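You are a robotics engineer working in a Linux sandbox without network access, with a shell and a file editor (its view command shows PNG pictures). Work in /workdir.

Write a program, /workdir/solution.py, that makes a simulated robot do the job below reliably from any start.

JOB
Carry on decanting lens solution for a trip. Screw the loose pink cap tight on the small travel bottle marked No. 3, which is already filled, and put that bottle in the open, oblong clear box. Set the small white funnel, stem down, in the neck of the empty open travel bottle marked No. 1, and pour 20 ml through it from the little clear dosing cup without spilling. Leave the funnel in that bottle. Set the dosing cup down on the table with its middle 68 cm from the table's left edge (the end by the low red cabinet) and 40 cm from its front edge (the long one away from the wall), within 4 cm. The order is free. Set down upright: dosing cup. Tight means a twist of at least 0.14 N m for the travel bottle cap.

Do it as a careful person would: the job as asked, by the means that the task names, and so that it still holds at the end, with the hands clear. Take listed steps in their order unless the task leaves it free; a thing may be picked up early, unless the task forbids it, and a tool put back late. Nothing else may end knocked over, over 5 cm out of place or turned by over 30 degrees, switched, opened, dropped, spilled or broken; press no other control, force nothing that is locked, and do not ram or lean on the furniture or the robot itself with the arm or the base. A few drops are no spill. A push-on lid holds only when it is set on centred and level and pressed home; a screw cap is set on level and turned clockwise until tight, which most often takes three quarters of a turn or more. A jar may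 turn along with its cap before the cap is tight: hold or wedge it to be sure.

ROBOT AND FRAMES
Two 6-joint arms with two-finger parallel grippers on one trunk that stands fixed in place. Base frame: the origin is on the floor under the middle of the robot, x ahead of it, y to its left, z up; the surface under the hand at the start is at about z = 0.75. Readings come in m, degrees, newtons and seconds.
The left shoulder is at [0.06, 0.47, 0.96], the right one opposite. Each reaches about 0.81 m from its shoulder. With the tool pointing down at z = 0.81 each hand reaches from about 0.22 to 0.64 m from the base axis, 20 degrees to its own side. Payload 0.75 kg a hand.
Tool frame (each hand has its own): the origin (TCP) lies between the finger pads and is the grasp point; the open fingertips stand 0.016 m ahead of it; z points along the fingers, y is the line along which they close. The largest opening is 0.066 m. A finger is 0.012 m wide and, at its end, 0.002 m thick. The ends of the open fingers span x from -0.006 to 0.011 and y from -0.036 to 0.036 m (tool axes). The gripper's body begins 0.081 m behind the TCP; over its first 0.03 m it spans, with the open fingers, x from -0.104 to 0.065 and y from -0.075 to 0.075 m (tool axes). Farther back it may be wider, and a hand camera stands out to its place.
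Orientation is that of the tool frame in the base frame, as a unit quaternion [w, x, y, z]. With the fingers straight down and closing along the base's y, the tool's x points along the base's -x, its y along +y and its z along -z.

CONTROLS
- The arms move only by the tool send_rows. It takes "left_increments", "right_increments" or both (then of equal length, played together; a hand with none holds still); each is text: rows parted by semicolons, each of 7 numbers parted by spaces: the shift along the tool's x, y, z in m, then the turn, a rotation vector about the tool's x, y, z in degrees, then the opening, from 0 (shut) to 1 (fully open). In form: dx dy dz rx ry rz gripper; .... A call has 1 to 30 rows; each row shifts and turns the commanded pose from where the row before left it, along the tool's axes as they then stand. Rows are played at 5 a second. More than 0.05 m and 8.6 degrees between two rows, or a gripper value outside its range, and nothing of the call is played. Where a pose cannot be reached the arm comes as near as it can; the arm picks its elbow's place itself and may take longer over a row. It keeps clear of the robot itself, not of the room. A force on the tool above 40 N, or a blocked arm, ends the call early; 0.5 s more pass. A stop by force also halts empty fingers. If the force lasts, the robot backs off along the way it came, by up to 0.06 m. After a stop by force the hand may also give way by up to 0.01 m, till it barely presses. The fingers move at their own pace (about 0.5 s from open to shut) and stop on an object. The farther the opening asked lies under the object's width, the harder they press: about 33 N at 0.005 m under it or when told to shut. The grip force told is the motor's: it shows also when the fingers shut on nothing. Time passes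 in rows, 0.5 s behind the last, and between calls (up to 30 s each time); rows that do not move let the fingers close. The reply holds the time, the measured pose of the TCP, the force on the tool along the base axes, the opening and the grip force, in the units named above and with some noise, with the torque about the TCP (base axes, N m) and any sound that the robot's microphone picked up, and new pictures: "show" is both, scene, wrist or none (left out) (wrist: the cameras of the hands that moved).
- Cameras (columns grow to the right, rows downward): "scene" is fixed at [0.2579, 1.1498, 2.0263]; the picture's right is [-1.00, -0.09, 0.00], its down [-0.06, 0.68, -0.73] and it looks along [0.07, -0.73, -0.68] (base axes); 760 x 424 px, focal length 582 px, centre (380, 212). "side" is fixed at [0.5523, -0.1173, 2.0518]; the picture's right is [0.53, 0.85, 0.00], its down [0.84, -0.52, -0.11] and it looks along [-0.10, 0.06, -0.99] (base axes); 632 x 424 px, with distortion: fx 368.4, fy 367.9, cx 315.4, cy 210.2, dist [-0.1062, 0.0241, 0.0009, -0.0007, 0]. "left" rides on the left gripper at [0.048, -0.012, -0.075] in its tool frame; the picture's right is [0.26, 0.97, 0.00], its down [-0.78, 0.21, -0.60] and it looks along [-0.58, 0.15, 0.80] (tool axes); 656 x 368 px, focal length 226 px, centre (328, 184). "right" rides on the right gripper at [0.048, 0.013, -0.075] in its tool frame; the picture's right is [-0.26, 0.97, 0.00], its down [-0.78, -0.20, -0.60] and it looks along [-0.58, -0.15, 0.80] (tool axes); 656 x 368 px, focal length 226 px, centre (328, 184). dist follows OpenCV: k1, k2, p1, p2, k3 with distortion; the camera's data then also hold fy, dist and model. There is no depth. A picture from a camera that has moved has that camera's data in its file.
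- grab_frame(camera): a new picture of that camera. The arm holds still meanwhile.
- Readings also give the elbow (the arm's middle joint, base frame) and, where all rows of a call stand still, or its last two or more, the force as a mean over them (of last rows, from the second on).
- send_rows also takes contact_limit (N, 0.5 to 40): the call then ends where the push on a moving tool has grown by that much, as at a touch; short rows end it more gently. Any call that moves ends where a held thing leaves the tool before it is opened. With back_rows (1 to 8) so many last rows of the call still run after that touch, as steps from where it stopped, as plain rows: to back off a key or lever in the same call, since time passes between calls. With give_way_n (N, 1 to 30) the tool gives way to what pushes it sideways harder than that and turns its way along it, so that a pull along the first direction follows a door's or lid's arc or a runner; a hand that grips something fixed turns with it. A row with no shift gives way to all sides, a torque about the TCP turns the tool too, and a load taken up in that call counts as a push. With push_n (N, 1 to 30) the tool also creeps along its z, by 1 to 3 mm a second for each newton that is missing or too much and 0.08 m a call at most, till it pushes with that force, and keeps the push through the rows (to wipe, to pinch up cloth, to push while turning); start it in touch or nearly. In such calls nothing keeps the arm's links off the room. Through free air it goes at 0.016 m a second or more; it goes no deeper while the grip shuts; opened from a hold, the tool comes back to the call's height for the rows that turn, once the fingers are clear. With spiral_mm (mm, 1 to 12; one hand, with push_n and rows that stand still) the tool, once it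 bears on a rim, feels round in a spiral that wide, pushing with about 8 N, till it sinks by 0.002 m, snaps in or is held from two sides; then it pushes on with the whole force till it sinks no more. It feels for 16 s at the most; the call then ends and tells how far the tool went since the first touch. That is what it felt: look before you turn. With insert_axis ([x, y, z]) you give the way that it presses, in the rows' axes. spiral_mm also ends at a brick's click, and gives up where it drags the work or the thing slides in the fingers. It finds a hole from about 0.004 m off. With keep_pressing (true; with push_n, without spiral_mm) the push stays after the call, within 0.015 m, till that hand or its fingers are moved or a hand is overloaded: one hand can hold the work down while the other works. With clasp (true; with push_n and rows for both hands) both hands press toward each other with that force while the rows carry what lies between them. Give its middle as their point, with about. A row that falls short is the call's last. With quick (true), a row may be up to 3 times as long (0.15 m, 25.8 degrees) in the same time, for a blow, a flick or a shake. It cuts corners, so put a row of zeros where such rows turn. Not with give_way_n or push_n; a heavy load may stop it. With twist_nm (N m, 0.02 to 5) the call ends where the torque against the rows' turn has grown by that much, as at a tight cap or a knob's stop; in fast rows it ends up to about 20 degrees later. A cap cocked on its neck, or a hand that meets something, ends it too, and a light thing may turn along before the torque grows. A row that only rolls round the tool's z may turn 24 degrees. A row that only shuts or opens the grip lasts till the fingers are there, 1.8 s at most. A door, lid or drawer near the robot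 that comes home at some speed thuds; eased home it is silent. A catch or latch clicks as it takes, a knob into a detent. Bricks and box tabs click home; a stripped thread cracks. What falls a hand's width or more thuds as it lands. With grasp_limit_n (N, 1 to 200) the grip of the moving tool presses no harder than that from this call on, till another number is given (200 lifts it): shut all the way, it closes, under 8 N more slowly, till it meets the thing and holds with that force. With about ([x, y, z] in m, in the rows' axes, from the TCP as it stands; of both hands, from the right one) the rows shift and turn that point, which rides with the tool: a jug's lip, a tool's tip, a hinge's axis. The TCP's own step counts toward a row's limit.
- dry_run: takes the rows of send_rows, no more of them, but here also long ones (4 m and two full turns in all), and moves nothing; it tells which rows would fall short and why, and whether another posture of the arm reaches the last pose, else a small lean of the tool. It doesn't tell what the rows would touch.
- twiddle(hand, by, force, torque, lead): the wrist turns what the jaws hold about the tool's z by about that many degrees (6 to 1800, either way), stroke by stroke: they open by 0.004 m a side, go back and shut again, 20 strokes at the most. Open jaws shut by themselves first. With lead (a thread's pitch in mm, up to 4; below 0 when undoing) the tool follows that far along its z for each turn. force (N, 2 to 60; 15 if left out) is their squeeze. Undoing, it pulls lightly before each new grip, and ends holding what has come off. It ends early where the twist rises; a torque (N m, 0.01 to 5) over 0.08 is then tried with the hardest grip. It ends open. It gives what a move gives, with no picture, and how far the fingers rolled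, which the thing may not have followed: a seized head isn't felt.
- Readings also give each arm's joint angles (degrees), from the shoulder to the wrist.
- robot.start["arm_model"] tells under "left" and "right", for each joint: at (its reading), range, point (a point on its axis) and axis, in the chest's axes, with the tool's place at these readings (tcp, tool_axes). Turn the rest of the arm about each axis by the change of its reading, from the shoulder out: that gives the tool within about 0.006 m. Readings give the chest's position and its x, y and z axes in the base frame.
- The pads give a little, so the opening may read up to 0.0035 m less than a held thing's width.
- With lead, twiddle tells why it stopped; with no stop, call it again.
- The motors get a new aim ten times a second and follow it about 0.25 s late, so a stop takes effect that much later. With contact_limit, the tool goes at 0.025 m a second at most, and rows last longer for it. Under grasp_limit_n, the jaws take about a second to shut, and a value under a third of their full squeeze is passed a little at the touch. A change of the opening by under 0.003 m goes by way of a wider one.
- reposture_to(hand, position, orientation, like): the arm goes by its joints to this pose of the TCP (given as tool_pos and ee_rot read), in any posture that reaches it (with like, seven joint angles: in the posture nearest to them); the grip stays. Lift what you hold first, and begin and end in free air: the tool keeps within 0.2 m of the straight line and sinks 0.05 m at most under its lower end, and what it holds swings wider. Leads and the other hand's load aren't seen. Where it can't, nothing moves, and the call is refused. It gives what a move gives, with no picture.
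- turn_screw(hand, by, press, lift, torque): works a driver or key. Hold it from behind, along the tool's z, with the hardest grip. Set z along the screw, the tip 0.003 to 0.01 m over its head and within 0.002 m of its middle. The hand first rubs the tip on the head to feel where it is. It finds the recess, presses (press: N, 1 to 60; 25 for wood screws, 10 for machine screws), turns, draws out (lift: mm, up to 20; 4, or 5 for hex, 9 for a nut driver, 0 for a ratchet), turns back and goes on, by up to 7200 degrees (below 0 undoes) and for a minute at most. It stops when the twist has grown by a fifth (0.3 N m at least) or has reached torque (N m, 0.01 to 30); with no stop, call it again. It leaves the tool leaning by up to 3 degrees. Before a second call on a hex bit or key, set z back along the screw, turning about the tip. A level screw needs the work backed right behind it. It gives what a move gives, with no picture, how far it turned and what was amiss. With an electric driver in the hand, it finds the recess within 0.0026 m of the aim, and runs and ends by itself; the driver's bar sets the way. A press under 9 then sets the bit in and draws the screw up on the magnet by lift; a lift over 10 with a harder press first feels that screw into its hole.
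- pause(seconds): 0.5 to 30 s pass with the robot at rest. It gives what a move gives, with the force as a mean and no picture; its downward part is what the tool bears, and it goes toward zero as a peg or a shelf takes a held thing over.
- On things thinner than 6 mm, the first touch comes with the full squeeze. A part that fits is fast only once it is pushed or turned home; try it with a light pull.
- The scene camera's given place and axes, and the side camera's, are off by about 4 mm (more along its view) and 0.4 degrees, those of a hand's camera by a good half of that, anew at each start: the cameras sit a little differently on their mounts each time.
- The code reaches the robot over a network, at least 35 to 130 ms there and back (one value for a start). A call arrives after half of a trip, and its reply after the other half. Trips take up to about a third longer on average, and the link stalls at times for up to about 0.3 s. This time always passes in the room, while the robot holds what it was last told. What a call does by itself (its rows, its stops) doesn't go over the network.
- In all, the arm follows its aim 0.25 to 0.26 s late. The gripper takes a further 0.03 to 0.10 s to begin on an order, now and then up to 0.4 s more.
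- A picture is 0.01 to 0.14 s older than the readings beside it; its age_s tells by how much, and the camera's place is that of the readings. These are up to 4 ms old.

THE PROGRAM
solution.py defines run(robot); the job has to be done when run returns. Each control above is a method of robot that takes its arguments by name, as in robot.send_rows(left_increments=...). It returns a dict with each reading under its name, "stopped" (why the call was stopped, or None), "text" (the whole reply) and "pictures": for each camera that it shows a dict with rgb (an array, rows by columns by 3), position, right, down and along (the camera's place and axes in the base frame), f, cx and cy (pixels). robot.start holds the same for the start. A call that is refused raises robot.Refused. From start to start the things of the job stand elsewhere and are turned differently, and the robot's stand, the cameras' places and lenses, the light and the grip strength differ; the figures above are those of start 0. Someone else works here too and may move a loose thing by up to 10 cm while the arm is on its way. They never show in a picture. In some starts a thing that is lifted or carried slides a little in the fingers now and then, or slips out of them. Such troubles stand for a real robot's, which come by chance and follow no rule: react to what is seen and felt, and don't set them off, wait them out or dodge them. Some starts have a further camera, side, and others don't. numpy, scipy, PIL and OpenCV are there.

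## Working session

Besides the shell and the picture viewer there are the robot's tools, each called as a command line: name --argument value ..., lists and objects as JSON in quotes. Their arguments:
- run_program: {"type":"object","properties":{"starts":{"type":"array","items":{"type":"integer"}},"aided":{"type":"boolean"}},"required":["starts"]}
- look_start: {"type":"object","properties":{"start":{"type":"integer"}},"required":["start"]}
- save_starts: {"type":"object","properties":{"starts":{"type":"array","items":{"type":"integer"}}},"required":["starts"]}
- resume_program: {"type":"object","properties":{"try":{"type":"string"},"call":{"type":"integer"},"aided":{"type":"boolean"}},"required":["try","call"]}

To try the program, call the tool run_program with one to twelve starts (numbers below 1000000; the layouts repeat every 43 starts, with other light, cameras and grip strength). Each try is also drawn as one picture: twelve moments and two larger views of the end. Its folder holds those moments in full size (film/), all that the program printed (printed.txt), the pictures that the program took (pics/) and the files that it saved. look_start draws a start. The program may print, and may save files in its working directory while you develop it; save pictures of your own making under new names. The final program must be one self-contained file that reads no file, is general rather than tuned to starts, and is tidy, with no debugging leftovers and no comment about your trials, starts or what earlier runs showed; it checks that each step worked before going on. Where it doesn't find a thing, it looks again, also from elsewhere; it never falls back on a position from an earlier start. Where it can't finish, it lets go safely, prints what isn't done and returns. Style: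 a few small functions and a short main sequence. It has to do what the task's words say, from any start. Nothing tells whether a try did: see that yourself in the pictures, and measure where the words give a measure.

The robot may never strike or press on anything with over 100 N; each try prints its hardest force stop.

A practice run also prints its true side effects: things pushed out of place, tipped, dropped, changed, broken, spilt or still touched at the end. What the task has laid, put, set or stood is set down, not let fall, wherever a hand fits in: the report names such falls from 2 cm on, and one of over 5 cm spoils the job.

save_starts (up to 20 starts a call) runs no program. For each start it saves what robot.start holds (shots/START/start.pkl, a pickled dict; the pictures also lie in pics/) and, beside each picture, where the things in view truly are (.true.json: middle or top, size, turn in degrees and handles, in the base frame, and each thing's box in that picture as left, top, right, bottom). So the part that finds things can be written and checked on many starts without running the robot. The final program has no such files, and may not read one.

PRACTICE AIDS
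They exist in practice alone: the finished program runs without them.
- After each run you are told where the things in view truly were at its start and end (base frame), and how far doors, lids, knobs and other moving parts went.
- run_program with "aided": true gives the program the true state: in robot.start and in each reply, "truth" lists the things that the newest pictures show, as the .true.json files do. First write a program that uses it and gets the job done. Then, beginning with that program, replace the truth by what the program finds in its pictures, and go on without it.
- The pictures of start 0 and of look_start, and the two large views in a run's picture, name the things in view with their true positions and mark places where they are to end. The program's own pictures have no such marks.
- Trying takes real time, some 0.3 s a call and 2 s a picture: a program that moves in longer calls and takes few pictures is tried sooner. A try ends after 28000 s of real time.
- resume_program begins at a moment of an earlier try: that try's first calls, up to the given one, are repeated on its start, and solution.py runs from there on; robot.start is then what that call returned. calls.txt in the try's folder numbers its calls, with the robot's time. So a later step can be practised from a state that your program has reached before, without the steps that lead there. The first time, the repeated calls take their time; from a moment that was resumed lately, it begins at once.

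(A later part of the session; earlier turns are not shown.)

run_program --starts '[1,4,5,6,7,9,10,11,12,14,15,17]' --aided true

```text
start 1: the program ran to its end; ended at 656 s after 302 calls; force stops 0; side effects: none; picture: runs/038_start1/film.png
truly, at the start (base frame, m): travel bottle middle [0.445, 0.052, 0.79], turned -134.0 degrees; travel box middle [0.615, -0.142, 0.78], turned 159.0 degrees; small funnel middle [0.344, -0.072, 0.778], turned -177.0 degrees; travel bottle middle [0.337, -0.148, 0.79], turned -179.0 degrees; dosing cup middle [0.409, -0.328, 0.771], turned 160.0 degrees; table top [0.565, -0.07, 0.75], turned -90.0 degrees; travel bottle cap middle [0.28, 0.14, 0.761], turned -90.0 degrees
truly, at the end (base frame, m): travel bottle middle [0.616, -0.142, 0.794], turned 76.0 degrees; travel box middle [0.615, -0.142, 0.78], turned 159.0 degrees; small funnel middle [0.336, -0.15, 0.833], turned 178.0 degrees; travel bottle middle [0.336, -0.15, 0.79], turned 178.0 degrees; dosing cup middle [0.521, -0.282, 0.771], turned 160.0 degrees; table top [0.565, -0.07, 0.75], turned -90.0 degrees; microfibre cloth middle [0.493, -0.642, 0.753], its own corners [[0.404, -0.56, 0.753], [0.41, -0.726, 0.753], [0.577, -0.722, 0.753], [0.571, -0.556, 0.753]], 100% lying open; lens case cap middle [0.693, -0.575, 0.783], turned -90.0 degrees
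truly, parts that move: lens solution bottle flip lid turns from 0 (shut) to 150 (open) degrees: -0 at the start, -0 to -0 on the way, -0 at the end

start 4: the program ran to its end; ended at 1372 s after 636 calls; force stops 0; side effects: none; picture: runs/038_start4/film.png
truly, at the start (base frame, m): travel bottle middle [0.421, 0.036, 0.79], turned -6.0 degrees; travel box middle [0.611, 0.094, 0.78], turned -60.0 degrees; small funnel middle [0.342, 0.0, 0.778], turned -30.0 degrees; travel bottle middle [0.289, 0.073, 0.79], turned 78.0 degrees; dosing cup middle [0.381, -0.372, 0.771], turned -173.0 degrees; table top [0.565, -0.02, 0.75], turned -90.0 degrees; travel bottle cap middle [0.28, 0.19, 0.761], turned -90.0 degrees
truly, at the end (base frame, m): travel bottle middle [0.4, 0.115, 0.79], turned -2.0 degrees; travel box middle [0.611, 0.094, 0.78], turned -60.0 degrees; small funnel middle [0.412, -0.093, 0.765], turned -2.0 degrees; travel bottle middle [0.289, 0.073, 0.79], turned 78.0 degrees; dosing cup middle [0.515, -0.232, 0.771], turned -163.0 degrees; table top [0.565, -0.02, 0.75], turned -90.0 degrees; microfibre cloth middle [0.493, -0.592, 0.753], its own corners [[0.404, -0.51, 0.753], [0.411, -0.676, 0.753], [0.577, -0.672, 0.753], [0.571, -0.506, 0.753]], 100% lying open; travel bottle cap middle [0.28, 0.19, 0.761], turned -90.0 degrees; lens case cap middle [0.646, -0.525, 0.783], turned -90.0 degrees
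truly, parts that move: lens solution bottle flip lid turns from 0 (shut) to 150 (open) degrees: -0 at the start, -0 to -0 on the way, -0 at the end; kitchen scale tare button slides from 0 (shut) to 2 (open) mm: -0 at the start, -0 to -0 on the way, -0 at the end
screw_cap_on: the pink cap is not where it should be
screw_cap_on: the pink cap is not where it should be
screw_cap_on: the pink cap is not where it should be
screw_cap_on: the pink cap is not where it should be
Not done: capping and packing bottle No. 3
seat_funnel: the funnel is not where it should be
seat_funnel: cannot find the funnel
seat_funnel: cannot find the funnel
seat_funnel: cannot find the funnel
Not done: pouring into bottle No. 1

start 5: the program ran to its end; ended at 684 s after 289 calls; force stops 0; side effects: none; picture: runs/038_start5/film.png
truly, at the start (base frame, m): travel bottle middle [0.365, 0.043, 0.79], turned -173.0 degrees; travel box middle [0.594, 0.005, 0.78], turned 81.0 degrees; small funnel middle [0.285, 0.02, 0.778], turned -159.0 degrees; travel bottle middle [0.302, -0.207, 0.79], turned 29.0 degrees; dosing cup middle [0.395, -0.254, 0.771], turned -73.0 degrees; table top [0.565, -0.07, 0.75], turned -90.0 degrees; travel bottle cap middle [0.28, 0.14, 0.761], turned -90.0 degrees
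truly, at the end (base frame, m): travel bottle middle [0.598, 0.038, 0.794], turned 119.0 degrees; travel box middle [0.591, 0.007, 0.78], turned 81.0 degrees; small funnel middle [0.301, -0.208, 0.833], turned 177.0 degrees; travel bottle middle [0.301, -0.208, 0.79], turned 28.0 degrees; dosing cup middle [0.511, -0.282, 0.771], turned -84.0 degrees; table top [0.565, -0.07, 0.75], turned -90.0 degrees; microfibre cloth middle [0.493, -0.642, 0.753], its own corners [[0.404, -0.56, 0.753], [0.41, -0.726, 0.753], [0.577, -0.722, 0.753], [0.571, -0.556, 0.753]], 100% lying open; lens case cap middle [0.665, -0.593, 0.783], turned -90.0 degrees
truly, parts that move: lens solution bottle flip lid turns from 0 (shut) to 150 (open) degrees: -0 at the start, -0 to -0 on the way, -0 at the end; kitchen scale tare button slides from 0 (shut) to 2 (open) mm: -0 at the start, -0 to -0 on the way, -0 at the end
pack_bottle: the box is out of reach
pour: the right arm cannot reach [ 0.2  -0.32  0.88]
pour: the right arm cannot reach [ 0.19 -0.32  0.88]
pour: the right arm cannot reach [ 0.19 -0.32  0.88]
pour: the right arm cannot reach [ 0.2  -0.32  0.88]
Not done: pouring into bottle No. 1

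start 6: the program ran to its end; ended at 672 s after 320 calls; force stops 0; side effects: none; picture: runs/038_start6/film.png
truly, at the start (base frame, m): travel bottle middle [0.428, 0.036, 0.79], turned -136.0 degrees; travel box middle [0.537, 0.054, 0.78], turned -78.0 degrees; small funnel middle [0.288, 0.025, 0.778], turned 84.0 degrees; travel bottle middle [0.477, -0.16, 0.79], turned 128.0 degrees; dosing cup middle [0.455, -0.365, 0.771], turned -180.0 degrees; table top [0.615, -0.02, 0.75], turned -90.0 degrees; travel bottle cap middle [0.33, 0.19, 0.761], turned -90.0 degrees
truly, at the end (base frame, m): travel bottle middle [0.367, 0.056, 0.79], turned -139.0 degrees; travel box middle [0.537, 0.054, 0.78], turned -78.0 degrees; small funnel middle [0.477, -0.161, 0.833], turned 67.0 degrees; travel bottle middle [0.477, -0.161, 0.79], turned 127.0 degrees; dosing cup middle [0.58, -0.235, 0.771], turned -171.0 degrees; table top [0.615, -0.02, 0.75], turned -90.0 degrees; microfibre cloth middle [0.543, -0.592, 0.753], its own corners [[0.454, -0.51, 0.753], [0.46, -0.676, 0.753], [0.627, -0.672, 0.753], [0.621, -0.506, 0.753]], 100% lying open; travel bottle cap middle [0.33, 0.19, 0.761], turned -90.0 degrees
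screw_cap_on: the pink cap is not where it should be
screw_cap_on: the pink cap is not where it should be
screw_cap_on: the pink cap is not where it should be
screw_cap_on: the pink cap is not where it should be
Not done: capping and packing bottle No. 3

start 7: the program ran to its end; ended at 809 s after 347 calls; force stops 0; side effects: none; picture: runs/038_start7/film.png
truly, at the start (base frame, m): travel bottle middle [0.456, 0.103, 0.79], turned 53.0 degrees; travel box middle [0.602, 0.031, 0.78], turned 131.0 degrees; small funnel middle [0.283, 0.014, 0.778], turned -122.0 degrees; travel bottle middle [0.315, -0.07, 0.79], turned -64.0 degrees; dosing cup middle [0.503, -0.103, 0.771], turned 74.0 degrees; table top [0.615, 0.03, 0.75], turned -90.0 degrees; travel bottle cap middle [0.33, 0.24, 0.761], turned -90.0 degrees
truly, at the end (base frame, m): travel bottle middle [0.579, 0.055, 0.794], turned -72.0 degrees; travel box middle [0.598, 0.031, 0.78], turned 130.0 degrees; small funnel middle [0.315, -0.07, 0.833], turned -124.0 degrees; travel bottle middle [0.315, -0.07, 0.79], turned -64.0 degrees; dosing cup middle [0.561, -0.184, 0.771], turned 73.0 degrees; table top [0.615, 0.03, 0.75], turned -90.0 degrees; microfibre cloth middle [0.543, -0.542, 0.753], its own corners [[0.454, -0.46, 0.753], [0.46, -0.626, 0.753], [0.627, -0.622, 0.753], [0.621, -0.456, 0.753]], 100% lying open; lens case cap middle [0.685, -0.475, 0.783], turned -90.0 degrees; kitchen scale middle [0.535, -0.755, 0.759], turned -90.0 degrees; kitchen scale tare button middle [0.449, -0.81, 0.769], slid to -0.0 (shut 0.0, open 0.002)
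truly, parts that move: kitchen scale tare button slides from 0 (shut) to 2 (open) mm: -0 at the start, -0 to -0 on the way, -0 at the end; lens solution bottle flip lid turns from 0 (shut) to 150 (open) degrees: -0 at the start, -0 to -0 on the way, -0 at the end
screw_cap_on: the left arm was held up: stopped in row 11 (left hand): the held thing left the tool; the commanded pose is now the measured one

start 9: the program ran to its end; ended at 777 s after 388 calls; force stops 0; side effects: none; picture: runs/038_start9/film.png
truly, at the start (base frame, m): travel bottle middle [0.448, 0.211, 0.79], turned -136.0 degrees; travel box middle [0.584, 0.164, 0.78], turned 88.0 degrees; small funnel middle [0.32, -0.029, 0.778], turned 170.0 degrees; travel bottle middle [0.422, 0.059, 0.79], turned 79.0 degrees; dosing cup middle [0.436, -0.27, 0.771], turned 71.0 degrees; table top [0.615, 0.03, 0.75], turned -90.0 degrees; travel bottle cap middle [0.33, 0.24, 0.761], turned -90.0 degrees
truly, at the end (base frame, m): travel bottle middle [0.587, 0.167, 0.794], turned 146.0 degrees; travel box middle [0.584, 0.164, 0.78], turned 88.0 degrees; small funnel middle [0.422, 0.059, 0.833], turned 169.0 degrees; travel bottle middle [0.422, 0.059, 0.79], turned 79.0 degrees; dosing cup middle [0.575, -0.183, 0.771], turned 74.0 degrees; table top [0.615, 0.03, 0.75], turned -90.0 degrees; microfibre cloth middle [0.543, -0.542, 0.753], its own corners [[0.454, -0.46, 0.753], [0.46, -0.626, 0.753], [0.627, -0.622, 0.753], [0.621, -0.456, 0.753]], 100% lying open; travel bottle cap middle [0.587, 0.167, 0.827], turned -3.0 degrees
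truly, parts that move: lens solution bottle flip lid turns from 0 (shut) to 150 (open) degrees: -0 at the start, -0 to -0 on the way, -0 at the end
screw_cap_on: bottle No. 3 is not where it should be

start 10: the program ran to its end; ended at 660 s after 294 calls; force stops 0; side effects: none; picture: runs/038_start10/film.png
truly, at the start (base frame, m): travel bottle middle [0.552, 0.151, 0.79], turned 82.0 degrees; travel box middle [0.609, -0.003, 0.78], turned -78.0 degrees; small funnel middle [0.273, 0.156, 0.778], turned 104.0 degrees; travel bottle middle [0.375, -0.131, 0.79], turned 30.0 degrees; dosing cup middle [0.548, -0.295, 0.771], turned -110.0 degrees; table top [0.615, 0.03, 0.75], turned -90.0 degrees; travel bottle cap middle [0.33, 0.24, 0.761], turned -90.0 degrees
truly, at the end (base frame, m): travel bottle middle [0.605, 0.027, 0.794], turned -11.0 degrees; travel box middle [0.604, 0.0, 0.78], turned -79.0 degrees; small funnel middle [0.374, -0.131, 0.833], turned 89.0 degrees; travel bottle middle [0.374, -0.131, 0.79], turned 29.0 degrees; dosing cup middle [0.559, -0.187, 0.771], turned -101.0 degrees; table top [0.615, 0.03, 0.75], turned -90.0 degrees; microfibre cloth middle [0.543, -0.542, 0.753], its own corners [[0.454, -0.46, 0.753], [0.46, -0.626, 0.753], [0.627, -0.622, 0.753], [0.621, -0.456, 0.753]], 100% lying open
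truly, parts that move: lens solution bottle flip lid turns from 0 (shut) to 150 (open) degrees: -0 at the start, -0 to -0 on the way, -0 at the end; kitchen scale tare button slides from 0 (shut) to 2 (open) mm: -0 at the start, -0 to -0 on the way, -0 at the end

start 11: the program ran to its end; ended at 828 s after 377 calls; force stops 0; side effects: none; picture: runs/038_start11/film.png
truly, at the start (base frame, m): travel bottle middle [0.491, 0.122, 0.79], turned -68.0 degrees; travel box middle [0.499, -0.018, 0.78], turned 6.0 degrees; small funnel middle [0.258, 0.12, 0.778], turned 55.0 degrees; travel bottle middle [0.444, -0.189, 0.79], turned -116.0 degrees; dosing cup middle [0.467, -0.252, 0.771], turned -98.0 degrees; table top [0.615, -0.07, 0.75], turned -90.0 degrees; travel bottle cap middle [0.33, 0.14, 0.761], turned -90.0 degrees
truly, at the end (base frame, m): travel bottle middle [0.504, -0.016, 0.794], turned 111.0 degrees; travel box middle [0.498, -0.019, 0.78], turned 6.0 degrees; small funnel middle [0.444, -0.19, 0.833], turned 34.0 degrees; travel bottle middle [0.444, -0.19, 0.79], turned -116.0 degrees; dosing cup middle [0.565, -0.279, 0.771], turned -108.0 degrees; table top [0.615, -0.07, 0.75], turned -90.0 degrees; microfibre cloth middle [0.543, -0.642, 0.753], its own corners [[0.454, -0.56, 0.753], [0.461, -0.726, 0.753], [0.627, -0.722, 0.753], [0.621, -0.556, 0.753]], 100% lying open; lens case cap middle [0.689, -0.575, 0.783], turned -90.0 degrees
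truly, parts that move: lens solution bottle flip lid turns from 0 (shut) to 150 (open) degrees: -0 at the start, -0 to -0 on the way, -0 at the end; kitchen scale tare button slides from 0 (shut) to 2 (open) mm: -0 at the start, -0 to -0 on the way, -0 at the end

start 12: the program ran to its end; ended at 1178 s after 444 calls; force stops 0; side effects: none; picture: runs/038_start12/film.png
truly, at the start (base frame, m): travel bottle middle [0.451, 0.183, 0.79], turned -176.0 degrees; travel box middle [0.555, -0.003, 0.78], turned 45.0 degrees; small funnel middle [0.239, 0.111, 0.778], turned 13.0 degrees; travel bottle middle [0.285, -0.069, 0.79], turned -46.0 degrees; dosing cup middle [0.497, -0.313, 0.771], turned 36.0 degrees; table top [0.565, -0.02, 0.75], turned -90.0 degrees; travel bottle cap middle [0.28, 0.19, 0.761], turned -90.0 degrees
truly, at the end (base frame, m): travel bottle middle [0.566, -0.004, 0.794], turned 76.0 degrees; travel box middle [0.555, -0.003, 0.78], turned 45.0 degrees; small funnel middle [0.284, -0.067, 0.833], turned 13.0 degrees; travel bottle middle [0.284, -0.067, 0.79], turned -47.0 degrees; dosing cup middle [0.511, -0.227, 0.771], turned 44.0 degrees; table top [0.565, -0.02, 0.75], turned -90.0 degrees; microfibre cloth middle [0.493, -0.592, 0.753], its own corners [[0.404, -0.51, 0.753], [0.411, -0.676, 0.753], [0.577, -0.672, 0.753], [0.571, -0.506, 0.753]], 100% lying open; lens case cap middle [0.665, -0.559, 0.783], turned -90.0 degrees
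truly, parts that move: lens solution bottle flip lid turns from 0 (shut) to 150 (open) degrees: -0 at the start, -0 to -0 on the way, -0 at the end; kitchen scale tare button slides from 0 (shut) to 2 (open) mm: -0 at the start, -0 to -0 on the way, -0 at the end
pack_bottle: the box is not where it should be
pack_bottle: the box is not where it should be
pack_bottle: the box is not where it should be

start 14: the program ran to its end; ended at 1204 s after 574 calls; force stops 0; side effects: none; picture: runs/038_start14/film.png
truly, at the start (base frame, m): travel bottle middle [0.48, 0.196, 0.79], turned -27.0 degrees; travel box middle [0.564, -0.031, 0.78], turned 173.0 degrees; small funnel middle [0.246, 0.143, 0.778], turned -168.0 degrees; travel bottle middle [0.332, 0.091, 0.79], turned -86.0 degrees; dosing cup middle [0.526, -0.225, 0.771], turned -12.0 degrees; table top [0.665, 0.03, 0.75], turned -90.0 degrees; travel bottle cap middle [0.38, 0.24, 0.761], turned -90.0 degrees
truly, at the end (base frame, m): travel bottle middle [0.561, -0.034, 0.794], turned -149.0 degrees; travel box middle [0.559, -0.037, 0.78], turned 170.0 degrees; small funnel middle [0.294, 0.059, 0.765], turned -157.0 degrees; travel bottle middle [0.332, 0.091, 0.79], turned -86.0 degrees; dosing cup middle [0.624, -0.199, 0.771], turned -14.0 degrees; table top [0.665, 0.03, 0.75], turned -90.0 degrees; microfibre cloth middle [0.593, -0.542, 0.753], its own corners [[0.504, -0.46, 0.753], [0.511, -0.626, 0.753], [0.677, -0.622, 0.753], [0.671, -0.456, 0.753]], 100% lying open
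truly, parts that move: kitchen scale tare button slides from 0 (shut) to 2 (open) mm: -0 at the start, -0 to -0 on the way, -0 at the end
seat_funnel: the funnel is not in the hand
seat_funnel: cannot find the funnel
seat_funnel: cannot find the funnel
seat_funnel: cannot find the funnel
Not done: pouring into bottle No. 1

start 15: the program ran to its end; ended at 1144 s after 539 calls; force stops 0; side effects: none; picture: runs/038_start15/film.png
truly, at the start (base frame, m): travel bottle middle [0.467, 0.322, 0.79], turned 68.0 degrees; travel box middle [0.63, 0.125, 0.78], turned -77.0 degrees; small funnel middle [0.269, 0.092, 0.778], turned -95.0 degrees; travel bottle middle [0.419, 0.129, 0.79], turned 94.0 degrees; dosing cup middle [0.419, -0.327, 0.771], turned 127.0 degrees; table top [0.615, 0.03, 0.75], turned -90.0 degrees; travel bottle cap middle [0.33, 0.24, 0.761], turned -90.0 degrees
truly, at the end (base frame, m): travel bottle middle [0.622, 0.155, 0.794], turned -38.0 degrees; travel box middle [0.629, 0.125, 0.78], turned -77.0 degrees; small funnel middle [0.267, 0.196, 0.765], turned -103.0 degrees; travel bottle middle [0.419, 0.129, 0.79], turned 94.0 degrees; dosing cup middle [0.565, -0.183, 0.771], turned 136.0 degrees; table top [0.615, 0.03, 0.75], turned -90.0 degrees; microfibre cloth middle [0.543, -0.542, 0.753], its own corners [[0.454, -0.46, 0.753], [0.46, -0.626, 0.753], [0.627, -0.622, 0.753], [0.621, -0.456, 0.753]], 100% lying open; lens case cap middle [0.683, -0.475, 0.783], turned -90.0 degrees; kitchen scale middle [0.533, -0.755, 0.759], turned -90.0 degrees; kitchen scale tare button middle [0.447, -0.81, 0.769], slid to -0.0 (shut 0.0, open 0.002)
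truly, parts that move: kitchen scale tare button slides from 0 (shut) to 2 (open) mm: -0 at the start, -0 to -0 on the way, -0 at the end; lens solution bottle flip lid turns from 0 (shut) to 150 (open) degrees: -0 at the start, -0 to -0 on the way, -0 at the end
screw_cap_on: bottle No. 3 is not where it should be
seat_funnel: the funnel is not where it should be
seat_funnel: cannot find the funnel
seat_funnel: cannot find the funnel
seat_funnel: cannot find the funnel
Not done: pouring into bottle No. 1

start 17: the program ran to its end; ended at 640 s after 300 calls; force stops 0; side effects: none; picture: runs/038_start17/film.png
truly, at the start (base frame, m): travel bottle middle [0.492, 0.195, 0.79], turned 52.0 degrees; travel box middle [0.596, 0.114, 0.78], turned -85.0 degrees; small funnel middle [0.271, 0.168, 0.778], turned 138.0 degrees; travel bottle middle [0.438, 0.004, 0.79], turned 44.0 degrees; dosing cup middle [0.485, -0.305, 0.771], turned 146.0 degrees; table top [0.615, 0.03, 0.75], turned -90.0 degrees; travel bottle cap middle [0.33, 0.24, 0.761], turned -90.0 degrees
truly, at the end (base frame, m): travel bottle middle [0.601, 0.116, 0.794], turned -30.0 degrees; travel box middle [0.596, 0.114, 0.78], turned -85.0 degrees; small funnel middle [0.437, 0.004, 0.833], turned 133.0 degrees; travel bottle middle [0.437, 0.004, 0.79], turned 43.0 degrees; dosing cup middle [0.576, -0.179, 0.771], turned 154.0 degrees; table top [0.615, 0.03, 0.75], turned -90.0 degrees; microfibre cloth middle [0.543, -0.542, 0.753], its own corners [[0.454, -0.46, 0.753], [0.461, -0.626, 0.753], [0.627, -0.622, 0.753], [0.621, -0.456, 0.753]], 100% lying open
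truly, parts that move: lens solution bottle flip lid turns from 0 (shut) to 150 (open) degrees: -0 at the start, -0 to -0 on the way, -0 at the end; kitchen scale tare button slides from 0 (shut) to 2 (open) mm: -0 at the start, -0 to -0 on the way, -0 at the end
```

```bash
cd /workdir; grep -h "dose\|tip_cup" runs/038_*/dev.txt | sed 's/.*\] *//' | tr '\n' ';'; echo; for s in 4 6; do echo == $s; grep -v "filled?" runs/038_start$s/dev.txt | sed -e 's/array(\[ */[/g; s/\])/]/g; s/  */ /g' | sed -n 3,22p | cut -c1-150; done; echo == 7;  grep -B6 -A16 "held thing left" runs/038_start7/dev.txt | sed -e 's/array(\[ */[/g; s/\])/]/g; s/  */ /g' | cut -c1-230
```

```text
dose 0.0;tip_cup 70;dose 21.4;dose 0.0;tip_cup 70;dose 20.8;dose 0.0;tip_cup 70;dose 19.6;tip_cup 73;dose 19.3;tip_cup 76;dose 22.4;dose 0.0;tip_cup 70;dose 19.3;tip_cup 73;dose 19.3;tip_cup 77;dose 19.3;tip_cup 80;dose 19.3;tip_cup 84;dose 19.1;tip_cup 88;dose 19.3;dose 0.0;tip_cup 70;dose 20.8;dose 0.0;tip_cup 70;dose 21.0;dose 0.0;tip_cup 70;dose 18.9;tip_cup 74;dose 22.8;dose 0.0;tip_cup 70;dose 18.6;tip_cup 75;dose 20.7;
== 4
[24 t43] box l True ([-2, 4], 3)
[84 t213] screw_cap_on 
[84 t213] pick ('b3', 'left', 25, None)
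[86 t218] sees l b3 True [0.72] moved [-0.1 0.5 0.1] err ([1, 0], 0)
[89 t222] sees l b3 True [0.69] moved [ 0. -0.3 0. ] err ([1, 0], 0)
[97 t238] load l b3 0.44 foot [19. -0.2 42. ] up [-0.2 0.4 0.1] gap 0.0321 true tilt 1 err [ 1 1 -1] z 116 
[97 t238] set_down ('left', [400, 115, 750]
[101 t245] load l b3 0.49 foot [18.8 -0.3 41.9] up [-0.2 -0.4 0.1] gap 0.0321 true tilt 1 err [1 0 0] z 26 
[107 t257] sees l b3 True [0.68] moved [ 1.7 -0.9 0.3] err ([2, -1], 0)
[107 t257] pick ('cap', 'left', 0, 0)
[110 t262] sees l cap True [0.84] moved [ 0.5 -0.5 -0.5] err ([2, -1], 0)
[113 t267] sees l cap False [0.88] moved [0. 0. 0.] err ([2, -1], 0)
[113 t267] TROUBLE the pink cap is not where it should be
[113 t267] regroup 
[118 t275] sees l cap True [0.8] moved [-0.3 -0.3 0.1] err ([1, -2], 0)
[120 t278] sees l b3 True [0.72] moved [-0.2 0.2 -0.5] err ([2, -1], 0)
[122 t281] sees l b1 True [0.66] moved [ 0.3 -0.2 0.4] err ([1, 0], 0)
[126 t291] sees r funnel True [0.81] moved [ 0.2 -0.4 -0.5] err ([0, -1], 0)
[128 t296] sees r cup True [0.81] moved [ 0.5 0.1 -0.4] err ([0, 0], 0)
[132 t305] box l True ([-2, -1], 180)
== 6
[24 t44] box l True ([-5, 12], 4)
[73 t189] screw_cap_on 
[73 t189] pick ('b3', 'left', 25, None)
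[75 t194] sees l b3 True [0.69] moved [-0.8 0.3 0.3] err ([4, -4], 0)
[78 t198] sees l b3 True [0.65] moved [-0.7 0.2 0. ] err ([3, -3], 0)
[86 t215] load l b3 0.41 foot [20.4 0. 42.9] up [ 0.1 0.5 -0. ] gap 0.0331 true tilt 2 err [ 3 -3 0] z 115 
[86 t215] set_down ('left', [370, 55, 750]
[90 t222] load l b3 0.61 foot [21. -0.1 42.8] up [ 0.1 -0.4 -0. ] gap 0.0331 true tilt 1 err [ 3 -2 0] z 25 
[96 t232] sees l b3 True [0.7] moved [-0.4 -0.9 0.4] err ([3, -2], 0)
[96 t232] pick ('cap', 'left', 0, 0)
[99 t237] sees l cap True [0.89] moved [ 1.1 -0.6 -0.7] err ([6, -4], 0)
[102 t243] sees l cap False [0.92] moved [0. 0. 0.] err ([6, -4], 0)
[102 t243] TROUBLE the pink cap is not where it should be
[102 t243] regroup 
[107 t252] sees l cap True [0.86] moved [ 0.2 -0.2 0.1] err ([6, -4], 0)
[109 t255] sees l b3 True [0.77] moved [ 1.5 -0.6 0.1] err ([4, -3], 0)
[113 t265] sees r b1 True [0.67] moved [ 0. -0.8 0.7] err ([3, -5], 0)
[117 t275] sees l funnel True [0.89] moved [-0.3 0.6 0.3] err ([4, -2], 0)
[121 t286] sees r cup True [0.78] moved [ 0.6 -0.2 -0.3] err ([4, -4], 0)
[125 t295] box l True ([4, -4], 180)
== 7
[24 t45] box l True ([-4, 19], 175)
[26 t62] filled? 1.0
[74 t194] screw_cap_on 
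[74 t194] pick ('b3', 'left', 25, None)
[76 t198] sees l b3 True [0.64] moved [ 0.2 -1. 0.3] err ([8, -5], 0)
[79 t202] sees l b3 True [0.57] moved [ 0.4 -0.7 0. ] err ([8, -6], 0)
[88 t221] call l ['stopped in row 11 (left hand): the held thing left the tool; the commanded pose is now the measured one'] tcp [463 100 914] q5 10 F [7.6, -6.7, 4.0] M [0.19, 0.32, 0.02] gaps 0.0083 0.066
[88 t221] TROUBLE the left arm was held up: stopped in row 11 (left hand): the held thing left the tool; the commanded pose is now the measured one
[88 t221] regroup 
[93 t229] sees l cap True [0.84] moved [ 1.5 -0.7 -0.5] err ([10, -4], 0)
[97 t240] sees r b1 True [0.69] moved [-0.1 -0.9 0.1] err ([5, -3], 0)
[101 t250] sees l funnel True [0.81] moved [ 1.3 -0.6 -0.3] err ([8, -3], 0)
[105 t261] sees r cup True [0.84] moved [ 0.5 -0.5 -0.2] err ([7, -4], 0)
[109 t271] box l True ([5, -4], 179)
[109 t271] find_missing ['b3']
[131 t314] screw_cap_on 
[131 t314] pick ('b3', 'left', 25, None)
[133 t317] sees l b3 True [0.67] moved [-0.6 0.2 0.2] err ([8, -5], 0)
[136 t320] sees l b3 True [0.59] moved [-0. -0.3 -0.1] err ([8, -5], 0)
[143 t336] load l b3 0.25 foot [20. 0. 42.2] up [0. 0. 0.] gap 0.032 true tilt 1 err [10 -7 0] z 115 
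[143 t336] set_down ('left', [400, 100, 750]
[147 t343] load l b3 0.38 foot [20. 0. 42.2] up [0. 0. 0.] gap 0.032 true tilt 3 err [10 -7 7] z 26 
[153 t353] sees l b3 True [0.66] moved [-1.2 -0.9 -0.1] err ([8, -5], 0)
[153 t353] pick ('cap', 'left', 0, 0)
```

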